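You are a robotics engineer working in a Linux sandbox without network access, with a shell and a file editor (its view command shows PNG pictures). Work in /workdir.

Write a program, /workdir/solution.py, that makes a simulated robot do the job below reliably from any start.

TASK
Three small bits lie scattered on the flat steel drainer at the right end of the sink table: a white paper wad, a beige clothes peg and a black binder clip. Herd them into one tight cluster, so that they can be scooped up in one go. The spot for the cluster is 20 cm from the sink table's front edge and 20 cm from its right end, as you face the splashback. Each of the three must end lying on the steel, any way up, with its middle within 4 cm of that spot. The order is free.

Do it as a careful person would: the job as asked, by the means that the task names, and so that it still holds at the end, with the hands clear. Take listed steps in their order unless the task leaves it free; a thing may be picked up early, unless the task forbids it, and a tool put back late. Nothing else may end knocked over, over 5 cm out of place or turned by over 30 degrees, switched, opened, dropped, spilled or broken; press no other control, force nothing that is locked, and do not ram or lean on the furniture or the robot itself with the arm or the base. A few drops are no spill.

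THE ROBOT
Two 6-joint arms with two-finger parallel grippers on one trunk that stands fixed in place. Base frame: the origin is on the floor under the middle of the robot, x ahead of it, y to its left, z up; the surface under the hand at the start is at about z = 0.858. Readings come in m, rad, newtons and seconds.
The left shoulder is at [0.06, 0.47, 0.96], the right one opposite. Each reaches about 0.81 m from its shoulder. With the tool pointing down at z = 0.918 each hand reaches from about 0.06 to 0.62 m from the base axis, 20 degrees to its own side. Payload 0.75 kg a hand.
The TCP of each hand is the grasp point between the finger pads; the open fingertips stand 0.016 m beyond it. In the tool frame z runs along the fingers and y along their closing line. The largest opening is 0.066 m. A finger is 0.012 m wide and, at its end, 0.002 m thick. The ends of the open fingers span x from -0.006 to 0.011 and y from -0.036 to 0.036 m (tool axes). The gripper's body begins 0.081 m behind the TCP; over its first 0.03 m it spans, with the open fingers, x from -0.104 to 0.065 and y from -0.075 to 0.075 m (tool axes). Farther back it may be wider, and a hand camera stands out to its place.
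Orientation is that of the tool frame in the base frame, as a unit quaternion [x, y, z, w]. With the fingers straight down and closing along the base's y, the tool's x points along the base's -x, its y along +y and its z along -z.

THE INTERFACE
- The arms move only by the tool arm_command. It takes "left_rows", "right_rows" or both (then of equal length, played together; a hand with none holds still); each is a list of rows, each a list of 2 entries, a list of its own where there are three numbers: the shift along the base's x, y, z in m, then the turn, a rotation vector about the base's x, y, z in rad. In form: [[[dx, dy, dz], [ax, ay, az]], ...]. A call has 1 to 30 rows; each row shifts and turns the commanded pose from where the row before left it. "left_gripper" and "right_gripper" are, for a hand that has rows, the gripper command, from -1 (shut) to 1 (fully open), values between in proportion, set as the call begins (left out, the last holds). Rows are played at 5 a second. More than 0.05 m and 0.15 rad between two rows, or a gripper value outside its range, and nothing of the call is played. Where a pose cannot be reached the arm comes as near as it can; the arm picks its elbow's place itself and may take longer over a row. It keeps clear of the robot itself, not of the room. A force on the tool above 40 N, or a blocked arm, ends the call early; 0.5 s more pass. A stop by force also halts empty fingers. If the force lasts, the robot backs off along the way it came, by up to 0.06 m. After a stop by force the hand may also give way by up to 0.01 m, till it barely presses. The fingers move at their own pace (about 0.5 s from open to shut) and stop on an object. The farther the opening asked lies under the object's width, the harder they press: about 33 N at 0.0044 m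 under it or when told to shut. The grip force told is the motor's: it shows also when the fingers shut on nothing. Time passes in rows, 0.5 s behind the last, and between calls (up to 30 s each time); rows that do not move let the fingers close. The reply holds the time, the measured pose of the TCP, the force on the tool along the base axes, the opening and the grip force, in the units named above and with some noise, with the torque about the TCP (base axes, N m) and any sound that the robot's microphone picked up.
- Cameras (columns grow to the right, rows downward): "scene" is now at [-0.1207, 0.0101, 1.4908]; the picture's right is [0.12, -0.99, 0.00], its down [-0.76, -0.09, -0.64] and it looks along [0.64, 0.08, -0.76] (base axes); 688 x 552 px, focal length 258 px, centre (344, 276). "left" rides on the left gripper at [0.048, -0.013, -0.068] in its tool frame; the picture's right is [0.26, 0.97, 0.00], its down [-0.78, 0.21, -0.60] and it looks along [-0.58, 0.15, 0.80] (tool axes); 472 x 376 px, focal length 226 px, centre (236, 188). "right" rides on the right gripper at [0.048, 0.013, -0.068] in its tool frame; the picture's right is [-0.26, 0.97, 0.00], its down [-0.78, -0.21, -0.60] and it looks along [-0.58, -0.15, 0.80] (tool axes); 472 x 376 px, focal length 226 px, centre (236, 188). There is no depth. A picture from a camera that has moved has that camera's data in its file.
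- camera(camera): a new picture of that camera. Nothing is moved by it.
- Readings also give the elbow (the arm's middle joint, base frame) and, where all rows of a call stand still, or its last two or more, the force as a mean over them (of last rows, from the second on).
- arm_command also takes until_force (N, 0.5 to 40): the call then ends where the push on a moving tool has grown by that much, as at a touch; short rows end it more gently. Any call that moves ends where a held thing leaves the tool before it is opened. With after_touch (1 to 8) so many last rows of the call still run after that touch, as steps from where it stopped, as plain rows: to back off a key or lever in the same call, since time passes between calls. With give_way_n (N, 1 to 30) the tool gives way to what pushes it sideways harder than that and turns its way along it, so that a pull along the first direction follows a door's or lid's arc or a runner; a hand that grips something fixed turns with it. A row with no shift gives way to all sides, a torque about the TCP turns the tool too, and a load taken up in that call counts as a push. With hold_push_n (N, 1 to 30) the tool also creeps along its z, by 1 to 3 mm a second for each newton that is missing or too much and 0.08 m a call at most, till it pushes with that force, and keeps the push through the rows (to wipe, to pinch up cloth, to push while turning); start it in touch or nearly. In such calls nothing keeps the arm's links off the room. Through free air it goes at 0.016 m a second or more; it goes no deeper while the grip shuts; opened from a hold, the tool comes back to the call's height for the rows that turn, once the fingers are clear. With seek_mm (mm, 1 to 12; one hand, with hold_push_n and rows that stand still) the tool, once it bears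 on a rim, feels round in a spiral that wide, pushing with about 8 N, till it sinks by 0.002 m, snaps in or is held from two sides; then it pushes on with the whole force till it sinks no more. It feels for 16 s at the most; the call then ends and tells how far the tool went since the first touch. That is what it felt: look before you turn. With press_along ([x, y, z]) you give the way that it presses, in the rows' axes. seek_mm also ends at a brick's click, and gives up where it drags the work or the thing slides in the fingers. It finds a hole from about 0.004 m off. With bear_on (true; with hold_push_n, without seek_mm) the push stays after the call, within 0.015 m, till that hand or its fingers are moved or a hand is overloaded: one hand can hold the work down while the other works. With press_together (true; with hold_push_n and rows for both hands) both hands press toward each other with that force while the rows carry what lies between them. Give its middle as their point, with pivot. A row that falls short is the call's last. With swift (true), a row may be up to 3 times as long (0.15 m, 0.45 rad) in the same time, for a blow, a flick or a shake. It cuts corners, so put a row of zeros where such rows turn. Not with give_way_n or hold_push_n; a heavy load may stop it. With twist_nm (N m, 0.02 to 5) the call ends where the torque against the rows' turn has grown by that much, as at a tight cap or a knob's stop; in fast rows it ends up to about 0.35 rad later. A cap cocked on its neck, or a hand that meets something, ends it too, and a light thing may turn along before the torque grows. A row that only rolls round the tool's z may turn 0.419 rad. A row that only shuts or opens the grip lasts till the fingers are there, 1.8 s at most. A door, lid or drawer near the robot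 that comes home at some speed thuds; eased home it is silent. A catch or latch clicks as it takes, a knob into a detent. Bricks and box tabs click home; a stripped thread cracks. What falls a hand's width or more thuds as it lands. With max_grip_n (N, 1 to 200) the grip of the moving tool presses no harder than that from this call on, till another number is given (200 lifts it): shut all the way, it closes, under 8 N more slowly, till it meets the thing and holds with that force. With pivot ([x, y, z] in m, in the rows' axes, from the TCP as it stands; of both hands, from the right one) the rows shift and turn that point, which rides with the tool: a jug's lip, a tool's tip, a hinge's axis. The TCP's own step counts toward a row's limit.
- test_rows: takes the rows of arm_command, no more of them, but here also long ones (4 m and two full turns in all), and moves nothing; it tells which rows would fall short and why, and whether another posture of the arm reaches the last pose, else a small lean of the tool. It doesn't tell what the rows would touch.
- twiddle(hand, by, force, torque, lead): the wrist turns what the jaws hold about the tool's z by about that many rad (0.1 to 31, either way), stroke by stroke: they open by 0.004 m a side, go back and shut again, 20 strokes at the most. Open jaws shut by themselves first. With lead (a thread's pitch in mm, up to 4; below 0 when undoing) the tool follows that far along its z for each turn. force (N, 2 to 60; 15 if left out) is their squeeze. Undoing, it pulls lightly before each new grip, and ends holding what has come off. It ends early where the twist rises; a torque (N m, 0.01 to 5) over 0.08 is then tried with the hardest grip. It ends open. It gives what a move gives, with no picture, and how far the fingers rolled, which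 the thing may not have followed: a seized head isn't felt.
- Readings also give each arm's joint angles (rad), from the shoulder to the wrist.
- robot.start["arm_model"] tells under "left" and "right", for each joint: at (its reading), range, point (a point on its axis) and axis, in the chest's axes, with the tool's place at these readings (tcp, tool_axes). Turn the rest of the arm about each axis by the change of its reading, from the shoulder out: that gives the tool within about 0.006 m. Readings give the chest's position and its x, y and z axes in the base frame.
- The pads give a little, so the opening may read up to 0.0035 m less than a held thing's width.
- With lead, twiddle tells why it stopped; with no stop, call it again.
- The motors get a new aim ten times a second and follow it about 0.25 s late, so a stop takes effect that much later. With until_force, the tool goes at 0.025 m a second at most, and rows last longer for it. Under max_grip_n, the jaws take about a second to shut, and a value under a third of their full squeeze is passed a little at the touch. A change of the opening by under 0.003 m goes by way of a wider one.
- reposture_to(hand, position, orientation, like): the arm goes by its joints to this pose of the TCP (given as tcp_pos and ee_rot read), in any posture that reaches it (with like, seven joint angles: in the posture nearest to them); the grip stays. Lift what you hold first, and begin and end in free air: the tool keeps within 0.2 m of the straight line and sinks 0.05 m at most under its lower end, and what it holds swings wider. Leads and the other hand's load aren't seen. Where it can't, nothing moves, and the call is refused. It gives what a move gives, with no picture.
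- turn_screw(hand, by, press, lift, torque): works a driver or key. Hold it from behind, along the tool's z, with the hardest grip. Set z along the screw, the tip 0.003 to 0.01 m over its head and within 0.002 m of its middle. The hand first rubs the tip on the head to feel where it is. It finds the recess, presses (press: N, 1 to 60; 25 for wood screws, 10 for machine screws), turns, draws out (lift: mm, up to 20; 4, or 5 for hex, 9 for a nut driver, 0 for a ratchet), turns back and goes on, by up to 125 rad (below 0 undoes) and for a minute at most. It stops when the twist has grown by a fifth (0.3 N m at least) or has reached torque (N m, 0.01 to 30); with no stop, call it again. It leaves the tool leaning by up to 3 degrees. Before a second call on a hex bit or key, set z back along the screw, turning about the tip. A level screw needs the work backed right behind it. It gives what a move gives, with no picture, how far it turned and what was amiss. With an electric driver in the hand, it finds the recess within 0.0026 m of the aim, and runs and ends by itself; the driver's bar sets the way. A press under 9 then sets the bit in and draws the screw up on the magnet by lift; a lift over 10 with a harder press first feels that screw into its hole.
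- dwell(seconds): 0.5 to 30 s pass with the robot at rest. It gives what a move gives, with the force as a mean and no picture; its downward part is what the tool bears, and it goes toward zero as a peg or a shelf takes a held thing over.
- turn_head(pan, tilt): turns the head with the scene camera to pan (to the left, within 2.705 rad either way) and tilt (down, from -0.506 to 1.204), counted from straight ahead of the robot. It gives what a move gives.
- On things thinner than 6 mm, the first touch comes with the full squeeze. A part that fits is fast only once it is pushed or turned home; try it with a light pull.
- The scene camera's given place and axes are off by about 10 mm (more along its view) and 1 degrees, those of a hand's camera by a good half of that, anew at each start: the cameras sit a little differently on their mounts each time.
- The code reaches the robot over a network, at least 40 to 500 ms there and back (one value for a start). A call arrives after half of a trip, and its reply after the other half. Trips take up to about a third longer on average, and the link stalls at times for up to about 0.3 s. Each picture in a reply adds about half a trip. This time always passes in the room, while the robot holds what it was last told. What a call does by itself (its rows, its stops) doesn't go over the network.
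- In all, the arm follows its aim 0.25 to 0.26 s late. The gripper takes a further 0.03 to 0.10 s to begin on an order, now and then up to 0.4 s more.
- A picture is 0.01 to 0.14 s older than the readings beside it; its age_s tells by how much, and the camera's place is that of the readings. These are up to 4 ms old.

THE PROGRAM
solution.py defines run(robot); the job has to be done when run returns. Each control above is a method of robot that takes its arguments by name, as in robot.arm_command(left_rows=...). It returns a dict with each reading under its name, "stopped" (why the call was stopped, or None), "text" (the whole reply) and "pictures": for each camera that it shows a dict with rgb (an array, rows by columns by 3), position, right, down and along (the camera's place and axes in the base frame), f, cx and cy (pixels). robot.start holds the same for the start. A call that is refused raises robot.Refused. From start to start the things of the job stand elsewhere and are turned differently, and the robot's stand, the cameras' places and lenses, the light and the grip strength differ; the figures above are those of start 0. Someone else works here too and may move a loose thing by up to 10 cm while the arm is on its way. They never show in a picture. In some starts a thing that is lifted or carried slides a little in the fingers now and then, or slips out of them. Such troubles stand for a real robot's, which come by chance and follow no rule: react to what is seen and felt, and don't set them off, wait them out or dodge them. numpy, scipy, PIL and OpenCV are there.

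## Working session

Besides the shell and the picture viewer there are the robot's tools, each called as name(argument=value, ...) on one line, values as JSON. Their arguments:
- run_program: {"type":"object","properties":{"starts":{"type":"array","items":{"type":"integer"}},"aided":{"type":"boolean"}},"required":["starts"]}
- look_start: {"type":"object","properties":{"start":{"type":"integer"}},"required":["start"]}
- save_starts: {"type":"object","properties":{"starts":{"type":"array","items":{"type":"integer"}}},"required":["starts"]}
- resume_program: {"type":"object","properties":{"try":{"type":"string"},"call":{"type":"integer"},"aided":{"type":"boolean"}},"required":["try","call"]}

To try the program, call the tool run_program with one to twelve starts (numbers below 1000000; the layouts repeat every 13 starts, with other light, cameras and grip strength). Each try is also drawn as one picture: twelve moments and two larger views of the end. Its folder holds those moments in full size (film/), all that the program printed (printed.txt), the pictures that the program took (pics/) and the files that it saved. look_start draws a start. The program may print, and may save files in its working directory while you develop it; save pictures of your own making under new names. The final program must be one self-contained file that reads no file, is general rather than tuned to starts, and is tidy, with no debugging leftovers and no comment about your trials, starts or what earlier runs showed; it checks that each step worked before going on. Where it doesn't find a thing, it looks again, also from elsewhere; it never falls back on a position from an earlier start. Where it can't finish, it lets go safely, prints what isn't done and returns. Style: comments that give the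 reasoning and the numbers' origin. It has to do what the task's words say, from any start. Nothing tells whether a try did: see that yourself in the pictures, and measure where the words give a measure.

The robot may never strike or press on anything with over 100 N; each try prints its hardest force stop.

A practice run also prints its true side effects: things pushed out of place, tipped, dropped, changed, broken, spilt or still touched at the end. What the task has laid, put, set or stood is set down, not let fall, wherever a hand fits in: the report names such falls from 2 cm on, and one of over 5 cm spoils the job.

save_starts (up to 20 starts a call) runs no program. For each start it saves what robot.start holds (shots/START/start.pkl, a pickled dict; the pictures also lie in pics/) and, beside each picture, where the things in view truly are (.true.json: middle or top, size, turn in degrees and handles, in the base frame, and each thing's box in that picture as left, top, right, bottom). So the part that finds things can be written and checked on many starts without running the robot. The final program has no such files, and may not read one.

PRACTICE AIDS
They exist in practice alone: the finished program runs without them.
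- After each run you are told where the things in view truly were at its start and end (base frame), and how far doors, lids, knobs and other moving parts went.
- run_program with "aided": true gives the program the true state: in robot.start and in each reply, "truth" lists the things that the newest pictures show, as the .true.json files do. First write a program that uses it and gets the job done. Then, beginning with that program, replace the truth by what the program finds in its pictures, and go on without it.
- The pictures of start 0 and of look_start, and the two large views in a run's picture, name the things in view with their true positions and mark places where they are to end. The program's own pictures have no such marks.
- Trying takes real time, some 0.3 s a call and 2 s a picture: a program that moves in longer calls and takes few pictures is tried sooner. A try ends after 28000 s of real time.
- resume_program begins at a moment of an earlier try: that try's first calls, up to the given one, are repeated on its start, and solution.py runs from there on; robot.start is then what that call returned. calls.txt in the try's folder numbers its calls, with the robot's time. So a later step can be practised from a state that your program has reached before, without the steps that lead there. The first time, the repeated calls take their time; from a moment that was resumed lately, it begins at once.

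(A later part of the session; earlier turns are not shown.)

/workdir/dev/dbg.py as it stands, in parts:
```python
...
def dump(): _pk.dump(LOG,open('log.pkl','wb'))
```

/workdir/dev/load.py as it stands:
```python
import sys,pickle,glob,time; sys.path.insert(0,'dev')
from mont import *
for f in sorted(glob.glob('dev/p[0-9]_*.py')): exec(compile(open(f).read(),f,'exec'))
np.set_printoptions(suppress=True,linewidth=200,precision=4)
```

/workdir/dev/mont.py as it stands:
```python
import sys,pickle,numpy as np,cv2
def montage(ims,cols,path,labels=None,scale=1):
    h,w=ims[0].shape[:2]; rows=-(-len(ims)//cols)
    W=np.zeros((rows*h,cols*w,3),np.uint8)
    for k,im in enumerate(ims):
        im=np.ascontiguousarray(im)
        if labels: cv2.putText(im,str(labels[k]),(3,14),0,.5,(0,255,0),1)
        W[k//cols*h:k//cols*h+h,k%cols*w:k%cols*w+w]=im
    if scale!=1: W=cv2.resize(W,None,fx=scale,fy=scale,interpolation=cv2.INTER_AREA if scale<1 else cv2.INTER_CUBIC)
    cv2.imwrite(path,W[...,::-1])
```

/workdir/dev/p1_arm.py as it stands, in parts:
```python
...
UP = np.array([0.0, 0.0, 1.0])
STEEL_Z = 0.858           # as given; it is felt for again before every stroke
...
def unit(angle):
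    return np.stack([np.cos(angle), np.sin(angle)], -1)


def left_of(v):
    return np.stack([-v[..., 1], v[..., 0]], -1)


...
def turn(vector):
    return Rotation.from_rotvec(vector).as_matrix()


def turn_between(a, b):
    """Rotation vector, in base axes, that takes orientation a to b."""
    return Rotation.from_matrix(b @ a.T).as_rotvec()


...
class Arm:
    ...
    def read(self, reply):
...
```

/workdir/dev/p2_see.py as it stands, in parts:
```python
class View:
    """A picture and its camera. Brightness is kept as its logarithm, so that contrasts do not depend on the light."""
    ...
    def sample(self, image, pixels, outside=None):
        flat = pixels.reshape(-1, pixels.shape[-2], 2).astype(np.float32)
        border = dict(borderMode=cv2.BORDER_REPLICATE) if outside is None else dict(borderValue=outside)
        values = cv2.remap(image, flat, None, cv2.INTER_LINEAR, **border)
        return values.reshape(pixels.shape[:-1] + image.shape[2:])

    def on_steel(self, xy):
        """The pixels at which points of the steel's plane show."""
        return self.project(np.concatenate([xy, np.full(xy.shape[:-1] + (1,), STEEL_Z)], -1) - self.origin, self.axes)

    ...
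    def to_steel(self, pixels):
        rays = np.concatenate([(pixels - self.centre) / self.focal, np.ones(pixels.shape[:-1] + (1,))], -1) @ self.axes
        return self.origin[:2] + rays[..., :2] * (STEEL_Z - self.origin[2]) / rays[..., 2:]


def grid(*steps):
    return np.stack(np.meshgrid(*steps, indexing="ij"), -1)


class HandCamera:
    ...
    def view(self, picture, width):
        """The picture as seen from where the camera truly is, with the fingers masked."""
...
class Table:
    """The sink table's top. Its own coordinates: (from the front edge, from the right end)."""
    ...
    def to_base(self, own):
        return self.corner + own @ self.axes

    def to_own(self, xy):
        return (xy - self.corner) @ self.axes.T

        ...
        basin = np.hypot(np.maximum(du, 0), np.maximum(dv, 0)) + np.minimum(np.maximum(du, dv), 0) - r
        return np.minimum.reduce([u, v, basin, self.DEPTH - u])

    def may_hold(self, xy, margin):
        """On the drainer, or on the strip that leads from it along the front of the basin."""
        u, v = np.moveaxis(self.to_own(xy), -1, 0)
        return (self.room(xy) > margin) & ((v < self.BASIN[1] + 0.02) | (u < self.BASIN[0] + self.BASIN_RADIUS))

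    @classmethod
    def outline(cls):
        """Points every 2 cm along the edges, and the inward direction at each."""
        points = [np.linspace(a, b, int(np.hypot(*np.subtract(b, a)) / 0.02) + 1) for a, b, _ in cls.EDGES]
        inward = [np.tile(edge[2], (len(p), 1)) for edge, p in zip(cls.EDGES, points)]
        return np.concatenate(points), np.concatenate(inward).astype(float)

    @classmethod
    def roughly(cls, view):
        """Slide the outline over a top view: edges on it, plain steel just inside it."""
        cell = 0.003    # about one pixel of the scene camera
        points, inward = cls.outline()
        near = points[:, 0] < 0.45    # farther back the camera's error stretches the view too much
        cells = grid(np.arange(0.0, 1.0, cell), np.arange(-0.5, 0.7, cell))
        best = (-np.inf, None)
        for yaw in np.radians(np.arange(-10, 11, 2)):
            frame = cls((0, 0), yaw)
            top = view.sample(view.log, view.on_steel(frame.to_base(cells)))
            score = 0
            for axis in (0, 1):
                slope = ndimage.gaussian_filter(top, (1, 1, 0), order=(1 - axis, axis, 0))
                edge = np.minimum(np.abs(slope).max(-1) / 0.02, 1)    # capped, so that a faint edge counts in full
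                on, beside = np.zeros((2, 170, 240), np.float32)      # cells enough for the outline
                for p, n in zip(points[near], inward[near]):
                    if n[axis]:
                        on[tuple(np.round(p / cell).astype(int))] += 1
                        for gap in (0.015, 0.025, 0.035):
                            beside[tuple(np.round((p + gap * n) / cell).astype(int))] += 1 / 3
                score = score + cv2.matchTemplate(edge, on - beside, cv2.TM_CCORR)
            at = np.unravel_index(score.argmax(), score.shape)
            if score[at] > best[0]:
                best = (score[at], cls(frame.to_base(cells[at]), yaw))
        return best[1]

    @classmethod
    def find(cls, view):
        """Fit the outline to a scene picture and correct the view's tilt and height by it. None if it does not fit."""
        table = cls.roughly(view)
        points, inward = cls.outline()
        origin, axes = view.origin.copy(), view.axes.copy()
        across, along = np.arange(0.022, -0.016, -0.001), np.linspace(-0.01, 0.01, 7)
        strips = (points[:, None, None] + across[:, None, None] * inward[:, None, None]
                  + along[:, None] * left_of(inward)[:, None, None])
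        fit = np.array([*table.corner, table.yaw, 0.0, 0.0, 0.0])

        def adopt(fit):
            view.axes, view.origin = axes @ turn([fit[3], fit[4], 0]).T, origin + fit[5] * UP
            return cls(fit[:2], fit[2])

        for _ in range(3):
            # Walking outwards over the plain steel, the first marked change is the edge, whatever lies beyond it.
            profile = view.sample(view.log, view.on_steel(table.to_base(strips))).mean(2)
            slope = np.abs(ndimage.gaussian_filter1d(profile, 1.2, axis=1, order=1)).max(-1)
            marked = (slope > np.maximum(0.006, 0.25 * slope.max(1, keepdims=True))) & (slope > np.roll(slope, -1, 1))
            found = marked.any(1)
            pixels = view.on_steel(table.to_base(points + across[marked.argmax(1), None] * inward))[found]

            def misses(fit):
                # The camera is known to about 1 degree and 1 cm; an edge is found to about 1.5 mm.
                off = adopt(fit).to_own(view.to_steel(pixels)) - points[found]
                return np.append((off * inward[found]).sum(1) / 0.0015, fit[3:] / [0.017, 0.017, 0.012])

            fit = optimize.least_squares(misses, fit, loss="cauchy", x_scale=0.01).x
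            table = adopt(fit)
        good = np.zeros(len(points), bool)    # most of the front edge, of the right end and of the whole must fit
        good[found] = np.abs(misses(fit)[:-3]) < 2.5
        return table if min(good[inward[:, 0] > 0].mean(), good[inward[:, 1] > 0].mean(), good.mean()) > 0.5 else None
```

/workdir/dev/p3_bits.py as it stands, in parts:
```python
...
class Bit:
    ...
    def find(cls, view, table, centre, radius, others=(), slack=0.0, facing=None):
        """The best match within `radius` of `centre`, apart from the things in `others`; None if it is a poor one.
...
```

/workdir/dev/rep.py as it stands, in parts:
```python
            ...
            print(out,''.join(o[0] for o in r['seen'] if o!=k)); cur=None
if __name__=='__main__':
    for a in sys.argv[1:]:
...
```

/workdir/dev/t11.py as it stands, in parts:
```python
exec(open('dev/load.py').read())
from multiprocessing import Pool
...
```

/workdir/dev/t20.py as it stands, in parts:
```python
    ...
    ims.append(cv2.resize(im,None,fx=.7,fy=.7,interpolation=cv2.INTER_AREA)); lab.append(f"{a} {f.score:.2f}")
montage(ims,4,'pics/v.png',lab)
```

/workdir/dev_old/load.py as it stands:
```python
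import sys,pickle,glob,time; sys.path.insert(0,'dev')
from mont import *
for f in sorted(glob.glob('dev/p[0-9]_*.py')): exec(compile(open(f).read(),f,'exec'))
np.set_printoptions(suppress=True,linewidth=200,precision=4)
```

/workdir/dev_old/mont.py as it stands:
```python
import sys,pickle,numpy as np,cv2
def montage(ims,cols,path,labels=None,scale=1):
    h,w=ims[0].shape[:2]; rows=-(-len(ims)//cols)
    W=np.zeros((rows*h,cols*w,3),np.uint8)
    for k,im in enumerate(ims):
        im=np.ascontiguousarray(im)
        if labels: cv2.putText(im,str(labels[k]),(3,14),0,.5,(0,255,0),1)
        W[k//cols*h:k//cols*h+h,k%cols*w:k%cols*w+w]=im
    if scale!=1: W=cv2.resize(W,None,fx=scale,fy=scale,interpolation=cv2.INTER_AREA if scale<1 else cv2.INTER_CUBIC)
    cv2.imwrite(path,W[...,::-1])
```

```bash
cd /workdir; python dev/rep.py '024_*' | grep -E '==|^  Wad|STOP|LOST|INTR' | sed -E 's/ dz\[[^]]*\]//' | cut -c1-150
```

```text
== runs/024_start100
  Wad l h5 L82 lean5 z0.7 F17 low [-0.  3.] 0.72 dy[2,-2,1,2,-1,0,-2] miss [-67. -10.] s0.42 true [ 0. -5.] 
  Wad l h10 L82 lean6 z0.6 F17 low [-1.  3.] 0.73 dy[2,0,-2,1,-1,2,-3] miss [-6. 15.] s1.04 true [-5. -0.] C
  Wad l h355 L38 lean8 z0.8 F15 low [0. 4.] 0.61 dy[-1,0,0,-1,1] miss [-1. -1.] s0.75 true [-2. -1.] PC
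== runs/024_start101
  Wad r h5 L82 lean0 z-0.2 F17 low [-0. -4.] 0.86 dy[-1,3,-2,-1,1,-2,2] miss [-48.  -9.] s0.70 true [-3. 11.] 
  Wad r h10 L82 lean0 z-0.2 F20 low [-1. -3.] 0.94 dy[-1,1,-2,0,0,0,1] miss [-2.  6.] s0.93 true [-6. 12.] PC
  Wad r h0 L18 lean4 z0.8 F13 low [ 2. -4.] 0.84 dy[-1,-2,0,2] miss [ 1. -2.] s0.89 true [-5. 12.] PC
== runs/024_start102
  Wad r h5 L82 lean0 z-0.2 F19 low [-0. -2.] 0.53 dy[-1,1,0,-1,0,0,-1] miss [-0.  3.] s0.80 true [3. 3.] 
  Wad r h10 L50 lean0 z-0.1 F11 low [-0. -1.] 0.74 dy[0,-1,0,-1,1,-2] miss [ 1. -1.] s0.71 true [3. 1.] PC
== runs/024_start20020
  Wad r h5 L82 lean0 z0.7 F20 low [ 1. -0.] 0.66 dy[-2,2,-1,0,0,0,1] miss [-62.  -7.] s0.60 true [-1.  4.] 
  Wad r h10 L82 lean0 z0.8 F18 low [ 1. -1.] 0.86 dy[-1,2,-2,0,0,-1,1] miss [-46.  -9.] s0.66 true [-1.  4.] C
  Wad r h25 L66 lean2 z0.5 F20 low [-1. -1.] 0.94 dy[-1,0,0,0,1,0] miss [1. 6.] s0.98 true [-3.  6.] PC
  Wad r h340 L14 lean4 z1.5 F16 low [2. 0.] 0.76 dy[-1,-1,0,1] miss [-0. -1.] s0.83 true [-2.  6.] PC
== runs/024_start92
  Wad r h5 L82 lean0 z1.1 F17 low [ 2. -3.] 0.79 dy[-2,3,-2,0,-1,0,2] miss [-23.  14.] s0.51 true [-5. -3.] 
  Wad r h15 L70 lean5 z1.4 F20 low [ 2. -3.] 0.84 dy[-2,3,-3,0,0,1] miss [-10.  11.] s0.60 true [-6. -4.] PC
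  Wad r h310 L30 lean9 z0.8 F14 low [2. 1.] 0.43 dy[0,0,1,1,0] miss [-17.   7.] s0.42 true [-6. -1.] PC
  Wad r h315 L14 lean9 z1.0 F16 low [3. 1.] 0.39 dy[-2,3,0,-2] miss [0. 1.] s0.48 true [-6. -2.] PC
== runs/024_start93
  INTRUDER ['Wad']
  INTRUDER ['Wad']
  INTRUDER ['Clip']
  INTRUDER ['Clip']
  Wad r h5 L82 lean0 z-0.9 F16 low [0. 1.] 0.79 dy[-1,0,0,0,0,-1,0] miss [-53.  -4.] s0.66 true [-1.  4.] 
  Wad r h15 L82 lean6 z-0.4 F16 low [ 0. -2.] 0.70 dy[-2,2,0,-1,0,0,0] miss [-23.  10.] s0.62 true [-2. -2.] P
  Wad r h0 L46 lean10 z-0.3 F15 low [-1. -1.] 0.59 dy[0,2,-1,0,1] miss [-37.   9.] s0.46 true [-1. -1.] PC
  Wad r h345 L38 lean9 z-0.6 F15 low [-0. -1.] 0.61 dy[-1,1,-1,0,1] miss [-4. -2.] s0.69 true [-4. -2.] PC
== runs/024_start94
  INTRUDER ['Clip', 'Wad']
  Wad r h5 L82 lean0 z-1.0 F17 low [-1. -3.] 0.73 dy[-2,2,-1,1,-1,-1,2] miss [-3.  2.] s0.85 true [-4.  9.] 
  Wad r h25 L62 lean8 z0.4 F19 low [-2. -3.] 0.83 dy[0,1,0,-3,1,0] miss [-31. -11.] s0.79 true [-4. 10.] PC
  Wad r h5 L14 lean2 z-0.7 F15 low [-1. -2.] 0.88 dy[-1,2,0,1] miss [-6.  4.] s0.72 true [-5. 11.] PC
== runs/024_start95
  Wad r h5 L82 lean0 z1.4 F10 low [-0. -1.] 0.76 dy[-3,3,-1,1,-1,1,1] miss [-49.  -8.] s0.59 true [-1.  7.] 
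  Wad r h10 L82 lean0 z1.3 F17 low [-1. -2.] 0.90 dy[0,0,-3,0,1,-1,2] miss [-4.  6.] s0.88 true [-4.  6.] P
  Wad r h25 L22 lean5 z1.5 F17 low [-2. -1.] 0.98 dy[-1,1,-1,-1,0] miss [-5.  2.] s0.89 true [-5.  6.] PC
== runs/024_start96
  Wad r h5 L82 lean0 z1.4 F16 low [ 1. -0.] 0.69 dy[-2,1,-1,0,0,0,0] miss [-31.  -9.] s0.69 true [3. 2.] 
  Wad r h355 L82 lean0 z1.3 F7 low [ 1. -0.] 0.79 dy[-1,-1,1,0,1,-1,0] LOST 
  Wad r h325 L30 lean0 z1.2 F15 low [ 1. -1.] 0.89 dy[1,1,-1,0,1] miss [2. 0.] s0.92 true [-2.  3.] PC
  Wad r h15 L18 lean0 z1.0 F13 low [-0. -0.] 1.03 dy[1,0,0,1] miss [ 1. -2.] s1.00 true [1. 2.] PC
== runs/024_start97
  Wad r h5 L82 lean0 z-0.2 F20 low [ 1. -1.] 0.84 dy[0,1,-1,0,-1,0,1] miss [-4.  5.] s0.92 true [-2.  1.] 
  Wad r h335 L58 lean0 z-0.2 F14 low [ 0. -1.] 0.84 dy[-3,1,1,-1,0,3] miss [-2. -1.] s0.98 true [-1.  1.] PC
  Wad r h40 L14 lean0 z-0.1 F16 low [-1. -3.] 0.95 dy[1,0,2,-1] miss [ 3. -3.] s0.95 true [-2. -1.] PC
== runs/024_start98
  INTRUDER ['Wad']
  Wad r h5 L82 lean0 z-1.9 F16 low [-1.  3.] 0.60 dy[-2,2,-1,-1,1,0,1] miss [-70. -11.] s0.46 true [10. -3.] 
  Wad r h10 L82 lean0 z-1.8 F18 low [-1.  3.] 0.64 dy[-2,0,0,1,-1,1,1] miss [-7. -8.] s0.75 true [ 6. -0.] P
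  Wad r h10 L38 lean0 z-1.6 F13 low [-1.  3.] 0.73 dy[-1,2,-1,0,-1] miss [ -5. -11.] s0.93 true [5. 1.] PC
  Wad r h45 L14 lean0 z-2.0 F14 low [-0.  3.] 0.65 dy[0,-1,1,-1] miss [1. 2.] s0.38 true [ 0. -1.] PC
  Wad r h50 L10 lean0 z-1.7 F15 low [-2.  2.] 0.81 dy[1,-1,1,0] miss [-4. -7.] s0.63 true [ 3. -3.] PC
  Wad r h80 L10 lean0 z-1.8 F15 low [2. 2.] 0.69 dy[1,-1,1,-1] miss [0. 3.] s0.69 true [ 3. -5.] PC
== runs/024_start99
  Wad r h5 L82 lean0 z0.9 F15 low [ 1. -1.] 0.65 dy[0,-1,1,0,-1,2,0] LOST 
  Wad r h335 L70 lean0 z0.8 F16 low [ 1. -1.] 0.72 dy[-1,0,1,-1,-1,0] miss [-2. -3.] s0.54 true [-2. -1.] PC
  Wad r h55 L18 lean0 z0.5 F17 low [-1. -2.] 1.16 dy[0,1,-1,0] miss [-6. -6.] s0.90 true [ 0. -2.] PC
```

```bash
cd /workdir && python dev/rep.py '024_start98' | sed -E 's/ dz\[[^]]*\]//; s/ dy\[[^]]*\]//' | cut -c1-150; python dev/rep.py '024_start93' | sed -E 's/ dz\[[^]]*\]//; s/ dy\[[^]]*\]//' | cut -c1-150 | head -24;  python dev/rep.py '024_start9[69]' | grep -A2 LOST | sed -E 's/ dz\[[^]]*\]//; s/ dy\[[^]]*\]//' | cut -c1-150; python dev/rep.py '024_start9[69]' | grep -B3 LOST | grep survey
```

```text
== runs/024_start98
 survey Peg [-88. 177.] 134 0.74 Clip [-172.  185.] -127 0.95 Wad [-136.  -23.] 0 0.57
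  look left Peg [ -7. -58.] 0.40 off [0. 0.]
 survey Peg [-50. 105.] 138 0.83 Clip [-172.  187.] -127 0.95 Wad [-136.  -21.] 0 0.56
 survey Peg [-49. 104.] 140 0.83 Clip [-171.  185.] -127 0.95 Wad [-136.  -22.] 0 0.57
  look left Peg [-17. -10.] 0.71 off [0. 0.]
 survey Peg [-48. 104.] 140 0.83 Clip [-171.  185.] -127 0.95 Wad [-136.  -23.] 0 0.58
  Peg l h270 L82 lean9 z1.9 F18 low [-1.  3.] 0.48 miss [ 1. -8.] s0.69 yaw 52>-90 true [-0.  4.]1 
 survey Peg [-59.  22.] -2 0.54 Clip [-171.  187.] -127 0.94 Wad [-136.  -21.] 0 0.57
  INTRUDER ['Wad']
  look right Peg [10. -6.] 0.64 off [-16.5 -10.5]
 survey Peg [-59.  22.] -2 0.53 Clip [-171.  185.] -127 0.95 Wad [-136.  -23.] 0 0.56
  Peg r h305 L66 lean0 z-1.8 F12 low [-3.  2.] 0.66 miss [  0. -15.] s0.56 yaw 57>71 true [ 6. -1.]4 
  Peg r h70 L20 lean0 z-1.0 F17 low [-4.  6.] 0.53 miss [1. 7.] s0.67 yaw -54>-80 true [ 3. -4.]2 
  Peg r h45 L20 lean0 z-1.2 F18 low [1. 2.] 0.53 miss [11.  6.] s0.71 yaw -55>-73 true [ 2. -2.]3 
  Peg r h280 L22 lean3 z-1.8 F5 low [-3.  5.] 0.67 miss [ 8. -1.] s0.67 yaw 52>62 true [ 6. -1.]4 
  Peg r h35 L29 lean0 z-1.0 F10 low [-4.  3.] 0.55 miss [-0.  7.] s0.67 yaw -53>-85 true [ 1. -1.]3 
  Peg r h255 L24 lean7 z-1.2 F7 low [-3.  4.] 0.65 miss [ 7. -0.] s0.62 yaw 55>65 true [ 5. -3.]4 
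 survey Peg [  2. -29.] 136 0.76 Clip [-171.  184.] -127 0.95 Wad [-136.  -23.] 0 0.55
  look left Clip [-11.   7.] 0.57 off [-16.5 -10.5]
  Clip l h315 L82 lean0 z-0.4 F22 low none miss [4. 1.] s0.76 yaw -71>98 true [1. 6.]4 
  Clip l h305 L82 lean0 z-0.4 F21 low [-2.  2.] 0.69 miss [-0.  8.] s0.71 yaw 108>135 true [-0.  2.]-1 
  Clip l h315 L82 lean14 z-0.9 F13 low [-3.  6.] 0.62 miss [-5. 12.] s0.75 yaw 125>128 true [-1.  8.]0 P
  Clip l h305 L30 lean19 z0.8 F17 low none miss [-3.  0.] s0.58 yaw 138>141 true [2. 7.]5 P
 survey Peg [ -0. -29.] 138 0.74 Clip [ 7. -3.] 83 0.95 Wad [-136.  -22.] 0 0.56
  look right Peg [ 3. -3.] 0.81 Clip [-1. -4.] 0.70 off [ -6.5 -16.5]
 survey Peg [  0. -30.] 140 0.73 Clip [ 7. -2.] 83 0.95 Wad [-136.  -23.] 0 0.57
  look right Wad [-2.  2.] 0.75 off [ -5.5 -20. ]
  Wad r h5 L82 lean0 z-1.9 F16 low [-1.  3.] 0.60 miss [-70. -11.] s0.46 true [10. -3.] 
  look right Wad [-3.  2.] 0.69 off [ -7.  -18.5]
  Wad r h10 L82 lean0 z-1.8 F18 low [-1.  3.] 0.64 miss [-7. -8.] s0.75 true [ 6. -0.] P
  Wad r h10 L38 lean0 z-1.6 F13 low [-1.  3.] 0.73 miss [ -5. -11.] s0.93 true [5. 1.] PC
  Wad r h45 L14 lean0 z-2.0 F14 low [-0.  3.] 0.65 miss [1. 2.] s0.38 true [ 0. -1.] PC
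 survey Peg [ 18. -14.] 154 0.68 Clip [20.  9.] 70 0.95 Wad [  0. -17.] 0 0.71
  look right Peg [3. 2.] 0.60 Clip [-3.  2.] 0.79 off [ -7.  -18.5]
  Clip r h225 L14 lean14 z0.2 F11 low [-2. -1.] 0.48 miss [-2. -2.] s0.74 yaw -152>-155 true [ 4. -3.]5 PW
  Clip r h220 L6 lean12 z-0.2 F12 low [-4. -2.] 0.50 miss [-2. -1.] s0.70 yaw -150>-150 true [7. 0.]3 PW
  Clip r h310 L10 lean0 z-1.9 F7 low [-5.  1.] 0.85 miss [1. 4.] s0.77 yaw 120>120 true [6. 2.]3 PW
 survey Peg [  7. -29.] 156 0.60 Clip [15. -8.] 60 0.98 Wad [-12. -36.] 0 0.62
  look right Peg [-2.  1.] 0.77 Clip [-6. -2.] 0.55 Wad [1. 2.] 0.60 off [ -7.3 -16.7]
  Wad r h50 L10 lean0 z-1.7 F15 low [-2.  2.] 0.81 miss [-4. -7.] s0.63 true [ 3. -3.] PC
 survey Peg [ 15. -25.] 156 0.60 Clip [17. -4.] 63 0.94 Wad [  2. -32.] 0 0.55
  look right Peg [3. 0.] 0.66 Clip [ 1. -3.] 0.79 Wad [ 4. -4.] 0.56 off [ -9.3 -16.2]
  Clip r h205 L6 lean8 z-0.5 F14 low [1. 0.] 0.54 miss [ 1. -0.] s0.78 yaw -135>-135 true [ 5. -3.]2 PW
 survey Peg [ 13. -27.] 152 0.60 Clip [10. -7.] 67 0.95 Wad [ -2. -36.] 0 0.59
  look right Peg [-7.  0.] 0.79 Clip [-5. -1.] 0.58 Wad [-3.  0.] 0.58 off [ -6.3 -19.2]
 survey Peg [ 14. -27.] 152 0.59 Clip [10. -7.] 70 0.95 Wad [ -1. -37.] 0 0.58
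  look right Peg [-4.  0.] 0.80 Clip [-2.  0.] 0.56 Wad [1. 1.] 0.63 off [-10.8 -19.2]
 survey Peg [ 14. -27.] 152 0.60 Clip [10. -7.] 70 0.95 Wad [ -1. -37.] 0 0.60
  look right Peg [-2.  1.] 0.80 Clip [ 0. -1.] 0.56 Wad [3. 1.] 0.64 off [-12.3 -19.2]
  Wad r h80 L10 lean0 z-1.8 F15 low [2. 2.] 0.69 miss [0. 3.] s0.69 true [ 3. -5.] PC
 survey Peg [ 15. -20.] 152 0.56 Clip [11. -0.] 70 0.96 Wad [ -4. -27.] 0 0.60
  look right Peg [7. 0.] 0.66 Clip [7. 1.] 0.86 Wad [9. 0.] 0.46 off [-12.3 -18.7]
  Clip r h220 L6 lean12 z-0.2 F15 low none miss [ 3. -5.] s0.84 yaw -150>-143 true [ 5. -1.]3 PW
 survey Peg [25. -8.] 156 0.59 Clip [16. 14.] 70 0.96 Wad [  7. -18.] 0 0.54
  look right Peg [-14. -19.] 0.46 Clip [-16. -15.] 0.71 Wad [-11. -14.] 0.57 off [ -5.8 -18.7]
 survey Peg [ 16. -25.] 156 0.58 Clip [ 3. -3.] 73 0.95 Wad [ -4. -34.] 0 0.53
 survey Peg [ 15. -24.] 156 0.57 Clip [ 3. -4.] 76 0.95 Wad [ -4. -34.] 0 0.52
  look right Peg [-1.  1.] 0.63 Clip [-2. -1.] 0.73 Wad [1. 3.] 0.42 off [ -5.8 -18.7]
== runs/024_start93
 survey Peg [ 60. 115.] 138 0.65 Clip [-175.  136.] 120 0.92 Wad [-146.  -19.] 0 0.63
  look left Peg [22. -5.] 0.68 off [0. 0.]
 survey Peg [ 81. 133.] 138 0.68 Clip [-174.  151.] 120 0.92 Wad [-143.  -11.] 0 0.62
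 survey Peg [ 75. 122.] 138 0.66 Clip [-175.  138.] 120 0.91 Wad [-144.  -19.] 0 0.61
  INTRUDER ['Wad']
  look left Peg [  8. -11.] 0.73 off [0. 0.]
 survey Peg [ 80. 141.] 136 0.69 Clip [-173.  166.] 120 0.91 Wad [-141.   -3.] 0 0.63
 survey Peg [ 86. 139.] 138 0.68 Clip [-174.  158.] 120 0.93 Wad [-141.   -8.] 0 0.64
  INTRUDER ['Wad']
  look left Peg [ -3. -30.] 0.74 off [0. 0.]
 survey Peg [ 84. 137.] 138 0.67 Clip [-174.  155.] 120 0.91 Wad [-142.   -9.] 0 0.64
  Peg l h230 L82 lean9 z5.0 F17 low [-2.  1.] 0.76 miss [ 1. -3.] s0.70 yaw -90>-90 true [-1.  6.]1 
  Peg l h255 L79 lean27 z10.0 F16 low [-0.  6.] 0.69 miss [-4.  2.] s0.68 yaw 65>-71 true [-0.  6.]2 
 survey Peg [-13. -20.] 2 0.51 Clip [-175.  137.] 120 0.90 Wad [-146.  -18.] 0 0.61
  look right Peg [27. 18.] 0.60 off [ -2.5 -29.5]
 survey Peg [ 1. -8.] 2 0.53 Clip [-174.  156.] 120 0.92 Wad [-142.   -9.] 0 0.62
 survey Peg [-10. -22.] 2 0.52 Clip [-175.  132.] 120 0.91 Wad [-146.  -22.] 0 0.60
  look left Clip [-15. -17.] 0.58 off [ -2.5 -29.5]
 survey Peg [-12. -20.] 2 0.51 Clip [-159.   80.] 113 0.87 Wad [-146.  -19.] 0 0.61
 survey Peg [-13. -21.] 2 0.52 Clip [-159.   79.] 113 0.88 Wad [-146.  -20.] 0 0.61
  look left Clip [19. 25.] 0.62 off [ -2.5 -29.5]
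 survey Peg [ -4. -20.] 2 0.53 Clip [-158.   76.] 116 0.87 Wad [-144.  -22.] 0 0.61
  Clip l h330 L82 lean0 z2.8 F22 low none miss [ 1. -2.] s0.71 yaw 146>127 true [-3.  3.]3 
  Wad r h355 L82 lean0 z1.3 F7 low [ 1. -0.] 0.79 LOST 
 survey Peg [ 20. -15.] 0 0.72 Clip [ 1. 17.] -140 0.89 Wad [-43. -15.] 0 0.68
  look right Clip [ 1. -1.] 0.92 Wad [3. 0.] 0.84 off [10. -9.]
--
  Wad r h5 L82 lean0 z0.9 F15 low [ 1. -1.] 0.65 LOST 
 survey Peg [  1. -21.] 62 0.60 Clip [-8. 12.] -163 0.75 Wad [-83.   4.] 0 0.53
  look right Wad [ 1. -2.] 0.75 off [  4.5 -25.5]
 survey Peg [  1. -22.] 62 0.60 Clip [-8. 12.] -163 0.74 Wad [-144.  -19.] 0 0.57
```

```bash
cd /workdir && cat > dev/t28.py <<'E'
import sys,pickle,glob,numpy as np
np.set_printoptions(suppress=True,linewidth=200,precision=0)
U=lambda a:np.array([np.cos(a),np.sin(a)])
N={'Peg':'clothes peg','Clip':'binder clip'}
allE=[]; SC=[]
for d in sorted(sum([glob.glob('runs/'+a) for a in sys.argv[1:]],[])):
    try: L=pickle.load(open(d+'/log.pkl','rb'))
    except Exception: continue
    T={}; E=[]
    for r in L:
        for t in r.get('truth') or []: T[t['name']]=t
        if r['call']=='camera' and 'scene' in r.get('pictures',{}):
            SC.append(dict(d=d,p=r['pictures']['scene'],corner=np.array(T['drainer']['top'][:2])-[.34,.2]))
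        if r['call']=='note' and r['tag']=='survey>':
            corner=np.array(T['drainer']['top'][:2])-[.34,.2]; es=[]
            for k,n in N.items():
                if k in r['bits']:
                    b=r['bits'][k]; t=T[n]; y=np.radians(t['yaw']+90); c=np.array(t['centre'][:2])-(.016*U(y) if k=='Clip' else 0)
                    own=(b[0]-r['corner'])@np.array([U(r['yaw']),U(r['yaw']+np.pi/2)]).T
                    es.append(((own-(c-corner))*1000,np.linalg.norm(c-corner-.2)))
            E.append(min(es,key=lambda e:e[1]))
    near=np.array([e[0] for e in E if e[1]<.06]); allE+=list(near)
    if np.ptp(near,axis=0).max()>5 or np.abs(near).max()>8: print(d[5:],' '.join(f"{e[0][0]:.0f},{e[0][1]:.0f}{'' if e[1]<.06 else '*'}" for e in E))
A=np.array(allE); print(len(A),np.percentile(A,[0,1,5,50,95,99,100],axis=0).T)
pickle.dump(SC,open('pics/scenes.pkl','wb')); print(len(SC))
E
python dev/t28.py '00[7-9]_*' '01[023]_*' '024_*'
```

```text
008_start28 -5,1* -7,2* -5,1 -5,1 -6,0 -5,1 -6,1 -6,1 -6,2 -6,2 -6,2 -7,1 -7,2 -6,2 -6,2 -6,2 -6,2 -6,2 -7,2 -6,2 -7,2 -7,2 -8,2 -7,3 -8,2
009_start40 -2,2* -3,1 -1,7 -4,2
013_start59 -0,-0* -0,0* -0,-0* -0,-1* -1,2* 0,2 -1,2 -1,-3
024_start93 -7,1* 14,18* 8,7* 13,27* 19,25* 17,22* -7,1 8,13 -3,-0 -6,1 -6,1 2,2 -0,2 8,1 -5,-0 -4,-0 11,12 0,2 15,23 1,3 -6,1
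024_start98 1,-3* -1,-0* 1,-1* 1,-2* -0,-1* 0,-1* 0,-1 1,0 1,1 -0,-1 2,3 1,3 1,2 1,2 1,2 -2,3 14,20 1,2 1,2
283 [[-8. -8. -7. -3.  1.  9. 15.]
 [-3. -1. -0.  2.  3. 12. 23.]]
434
```

```bash
cd /workdir && cat > dev/t29.py <<'E'
exec(open('dev/load.py').read())
SC=pickle.load(open('pics/scenes.pkl','rb'))
sel=[(a.split(':')[0],int(a.split(':')[1])) for a in sys.argv[1:]]
ims=[];lab=[]
for d,i in sel:
    e=[e for e in SC if e['d'].endswith(d)][i]; v=View(e['p']); o0=v.origin.copy(); a0=v.axes.copy(); r=Table.roughly(v); t=Table.find(v)
    print(d,i,'rough',r.corner-e['corner'],np.degrees(r.yaw),'fit',t.corner-e['corner'],np.degrees(t.yaw).round(1),'dz',(v.origin-o0)[2].round(3),np.degrees(turn_between(a0.T,v.axes.T)).round(1))
    g=grid(np.arange(.72,-.05,-.0015),np.arange(.70,-.05,-.0015)); im=v.sample(e['p']['rgb'],v.on_steel(t.to_base(g))).copy()
    im=np.clip(im*1.3,0,255).astype(np.uint8)
    for p in Table.outline()[0]: cv2.circle(im,(int((.70-p[1])/.0015),int((.72-p[0])/.0015)),1,(0,255,0),-1)
    ims.append(im); lab.append(f'{d} {i}')
montage(ims,3,'pics/v.png',lab)
E
python dev/t29.py 024_start93:0 024_start93:3 024_start98:16
```

```text
024_start93 0 rough [ 0.023 -0.025] 0.0 fit [-0.0179  0.0098] -0.1 dz -0.016 [ 1.5  2.2 -0. ]
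024_start93 3 rough [ 0.02  -0.022] 0.0 fit [ 0.009  -0.0139] -0.0 dz 0.037 [ 1.   2.4 -0. ]
024_start98 16 rough [ 0.034 -0.02 ] 0.0 fit [ 0.0115 -0.0268] -0.8 dz 0.028 [-0.4  1.9  0. ]
```

View /workdir/pics/v.png

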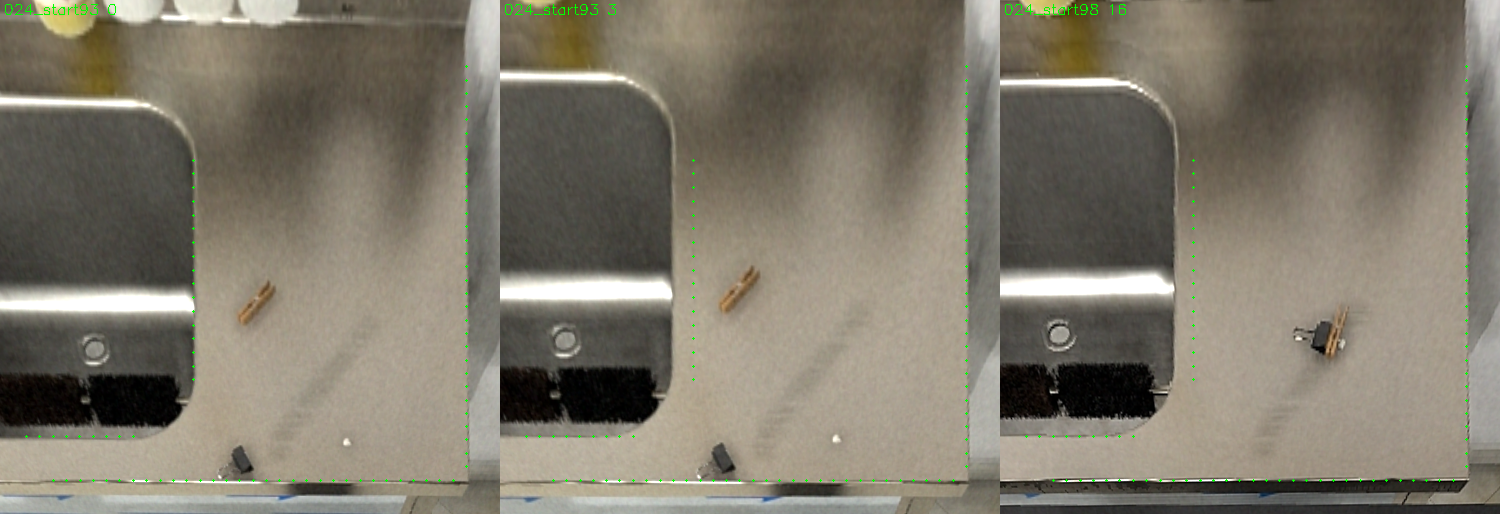

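```bash
cd /workdir && python - <<'E'
s=open('dev/p2_see.py').read()
a=s.index("    @classmethod\n    def outline(cls):")
s=s[:a]+'''    @classmethod
    def outline(cls):
        """Points every 2 cm along the edges, the inward direction at each, and the number of its edge."""
        points = [np.linspace(a, b, int(np.hypot(*np.subtract(b, a)) / 0.02) + 1) for a, b, _ in cls.EDGES]
        edge = np.repeat(np.arange(len(points)), [len(p) for p in points])
        return np.concatenate(points), np.array([inward for _, _, inward in cls.EDGES], float)[edge], edge

    @classmethod
    def roughly(cls, view):
        """Slide the outline over a top view: edges on it, plain steel just inside it. Returns table and scale.

        The camera's errors of height and tilt make the table seem up to 5 % larger or smaller than it is."""
        cell = 0.003    # about one pixel of the scene camera
        points, inward, _ = cls.outline()
        near = points[:, 0] < 0.45    # farther back the camera's error stretches the view too much
        cells = grid(np.arange(0.0, 1.0, cell), np.arange(-0.5, 0.7, cell))
        patterns = {scale: np.zeros((2, 170, 240), np.float32) for scale in np.linspace(0.95, 1.05, 5)}
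        for scale, pattern in patterns.items():
            for p, n in zip(points[near] * scale, inward[near]):
                for gap, weight in ((0.0, 1), (0.015, -1 / 3), (0.025, -1 / 3), (0.035, -1 / 3)):
                    pattern[(np.abs(n).argmax(), *np.round((p + gap * n) / cell).astype(int))] += weight
        best = (-np.inf,)
        for yaw in np.radians(np.arange(-10, 11, 2)):
            frame = cls((0, 0), yaw)
            top = view.sample(view.log, view.on_steel(frame.to_base(cells)))
            slopes = [ndimage.gaussian_filter(top, (1, 1, 0), order=(1 - axis, axis, 0)) for axis in (0, 1)]
            edges = np.minimum(np.abs(slopes).max(-1) / 0.02, 1)    # capped, so that a faint edge counts in full
            for scale, pattern in patterns.items():
                score = sum(cv2.matchTemplate(edges[axis], pattern[axis], cv2.TM_CCORR) for axis in (0, 1))
                at = np.unravel_index(score.argmax(), score.shape)
                if score[at] > best[0]:
                    best = (score[at], cls(frame.to_base(cells[at]), yaw), scale)
        return best[1:]

    @classmethod
    def find(cls, view):
        """Fit the outline to a scene picture and correct the view's tilt and height by it. None if it does not fit."""
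        table, scale = cls.roughly(view)
        points, inward, edge = cls.outline()
        origin, axes = view.origin.copy(), view.axes.copy()
        across, along = np.arange(0.022, -0.016, -0.001), np.linspace(-0.01, 0.01, 7)
        strips = (points[:, None, None] + across[:, None, None] * inward[:, None, None]
                  + along[:, None] * left_of(inward)[:, None, None])
        shrink = (1 / scale - 1) * (np.append(table.corner, STEEL_Z) - origin)    # towards the point under the camera
        fit = np.array([*(table.corner + shrink[:2]), table.yaw, 0.0, 0.0, -shrink[2]])

        def adopt(fit):
            view.axes, view.origin = axes @ turn([fit[3], fit[4], 0]).T, origin + fit[5] * UP
            return cls(fit[:2], fit[2])

        for _ in range(4):
            # Walking outwards over the plain steel, the first marked change is the edge, whatever lies beyond it.
            table = adopt(fit)
            profile = view.sample(view.log, view.on_steel(table.to_base(strips))).mean(2)
            slope = np.abs(ndimage.gaussian_filter1d(profile, 1.2, axis=1, order=1)).max(-1)
            marked = (slope > np.maximum(0.006, 0.25 * slope.max(1, keepdims=True))) & (slope > np.roll(slope, -1, 1))
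            found, inside = marked.any(1), across[marked.argmax(1)]
            pixels = view.on_steel(table.to_base(points + inside[:, None] * inward))[found]

            def misses(fit):
                # The camera is known to about 1 degree and 1 cm; an edge is found to about 1.5 mm.
                off = adopt(fit).to_own(view.to_steel(pixels)) - points[found]
                return np.append((off * inward[found]).sum(1) / 0.0015, fit[3:] / [0.017, 0.017, 0.012])

            fit = optimize.least_squares(misses, fit, loss="cauchy", x_scale=0.01).x
        # The front edge, the right end and the basin's side fix the spot; most of each must have lain on the outline.
        settled = found & (np.abs(inside) < 0.004)
        table = adopt(fit); table.q=[settled[edge == k].mean() for k in range(4)]; table.scale=scale; table.fit=fit
        return table if all(settled[edge == k].mean() > 0.0 for k in range(3)) else None
'''
open('dev/p2_see.py','w').write(s)
E
ls shots | wc -l; cat > dev/t30.py <<'E'
exec(open('dev/load.py').read())
from multiprocessing import Pool
cv2.setNumThreads(1)
SC=pickle.load(open('pics/scenes.pkl','rb'))
def one(i):
    e=SC[i]; v=View(e['p']); t0=time.time(); t=Table.find(v); dt=time.time()-t0
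    if t is None: return None
    pix=v.on_steel(t.spot[None])[0]
    return dict(q=t.q,scale=t.scale,fit=t.fit,pix=pix,dt=dt,along=e['p']['along'])
if __name__=='__main__':
    with Pool(2) as p: R=p.map(one,range(len(SC)))
    pickle.dump(R,open('pics/t30.pkl','wb'))
    print('none',[(i,SC[i]['d']) for i,r in enumerate(R) if r is None],'time',np.mean([r['dt'] for r in R if r]))
    Q=np.array([r['q'] for r in R if r]); print(np.percentile(Q,[0,1,5,25,50],axis=0).T.round(2))
    for d in sorted({e['d'] for e in SC}):
        I=[i for i,e in enumerate(SC) if e['d']==d and R[i] and abs(R[i]['along'][1])<.1]
        P=np.array([R[i]['pix'] for i in I]); q=np.array([R[i]['q'] for i in I]).min(0)
        if np.ptp(P,axis=0).max()>1 or q[:3].min()<.55: print(d,len(I),np.ptp(P,axis=0).round(1),q.round(2),sorted({round(R[i]['scale'],3) for i in I}))
E
time python dev/t30.py
```

```text
13
none [] time 0.63665068973594
[[0.61 0.74 0.77 0.9  0.94]
 [0.77 0.77 0.81 0.84 0.84]
 [0.71 0.71 0.76 0.82 0.88]
 [0.22 0.37 0.89 1.   1.  ]]
runs/008_start28 27 [44.  44.2] [0.81 0.81 0.76 0.22] [np.float64(0.95), np.float64(0.975)]
runs/010_start51 18 [51.4 47.8] [0.77 0.77 0.71 0.22] [np.float64(1.0), np.float64(1.025)]
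runs/010_start53 10 [50.1 49.8] [0.9  0.81 0.82 1.  ] [np.float64(0.95), np.float64(0.975)]
runs/010_start56 11 [43.3 45. ] [0.97 0.87 0.71 1.  ] [np.float64(1.0), np.float64(1.025)]
runs/010_start58 5 [42.1 42.2] [0.61 0.77 0.94 1.  ] [np.float64(0.975), np.float64(1.0)]
runs/024_start98 19 [0.4 1. ] [0.94 0.84 0.88 1.  ] [np.float64(1.05)]
real	2m21.740s
user	4m20.718s
sys	0m14.995s
```

```bash
cd /workdir && sed -i "s/SC.append(dict(d=d,p=r\['pictures'\]\['scene'\],/SC.append(dict(d=d,p=r['pictures']['scene'],T={t['name']:t for t in r.get('truth') or []},/" dev/t28.py && python dev/t28.py '00[7-9]_*' '01[023]_*' '024_*' >/dev/null; cat > dev/t30.py <<'E'
exec(open('dev/load.py').read())
from multiprocessing import Pool
cv2.setNumThreads(1)
SC=pickle.load(open('pics/scenes.pkl','rb'))
def one(i):
    e=SC[i]; v=View(e['p']); t0=time.time(); t=Table.find(v); dt=time.time()-t0
    if t is None: return None
    E=[]
    for k in (Peg,Clip):
        if k.name in e['T']:
            tr=e['T'][k.name]; y=np.radians(tr['yaw']+90); c=np.array(tr['centre'][:2])-k.MIDDLE*unit(y)-e['corner']
            b=k.find(v,t,t.to_base(c),.025)
            if b: E.append((np.linalg.norm(c-.2),(t.to_own(b.xy)-c)*1000))
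    return dict(q=getattr(t,'q',[1]*4),scale=getattr(t,'scale',1),E=E,dt=dt)
if __name__=='__main__':
    with Pool(2) as p: R=p.map(one,range(len(SC)))
    print('none',[(i,SC[i]['d']) for i,r in enumerate(R) if r is None],'time',np.mean([r['dt'] for r in R if r]))
    Q=np.array([r['q'] for r in R if r]); print(np.percentile(Q,[0,1,5,25,50],axis=0).T.round(2))
    print(np.unique([round(r['scale'],3) for r in R if r],return_counts=True))
    for near in (True,False):
        A=np.array([e for r in R if r for d,e in r['E'] if (d<.06)==near]); print(near,len(A),np.percentile(A,[0,1,5,50,95,99,100],axis=0).T.round())
    print([(i,SC[i]['d'][5:],e.round().tolist()) for i,r in enumerate(R) if r for d,e in r['E'] if np.abs(e).max()>10][:20])
E
time python dev/t30.py
```

```text
none [] time 0.6355755389560752
[[0.61 0.74 0.77 0.9  0.94]
 [0.77 0.77 0.81 0.84 0.84]
 [0.71 0.71 0.76 0.82 0.88]
 [0.22 0.37 0.89 1.   1.  ]]
(array([0.95 , 0.975, 1.   , 1.025, 1.05 ]), array([  6, 107, 185,  82,  54]))
True 507 [[-8. -8. -7. -3.  1.  3.  4.]
 [-2. -1. -1.  1.  3.  4.  5.]]
False 361 [[-8. -6. -5. -2.  1.  1.  2.]
 [-6. -5. -2.  0.  2.  2.  3.]]
[]
real	3m1.855s
user	5m32.957s
sys	0m22.787s
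```

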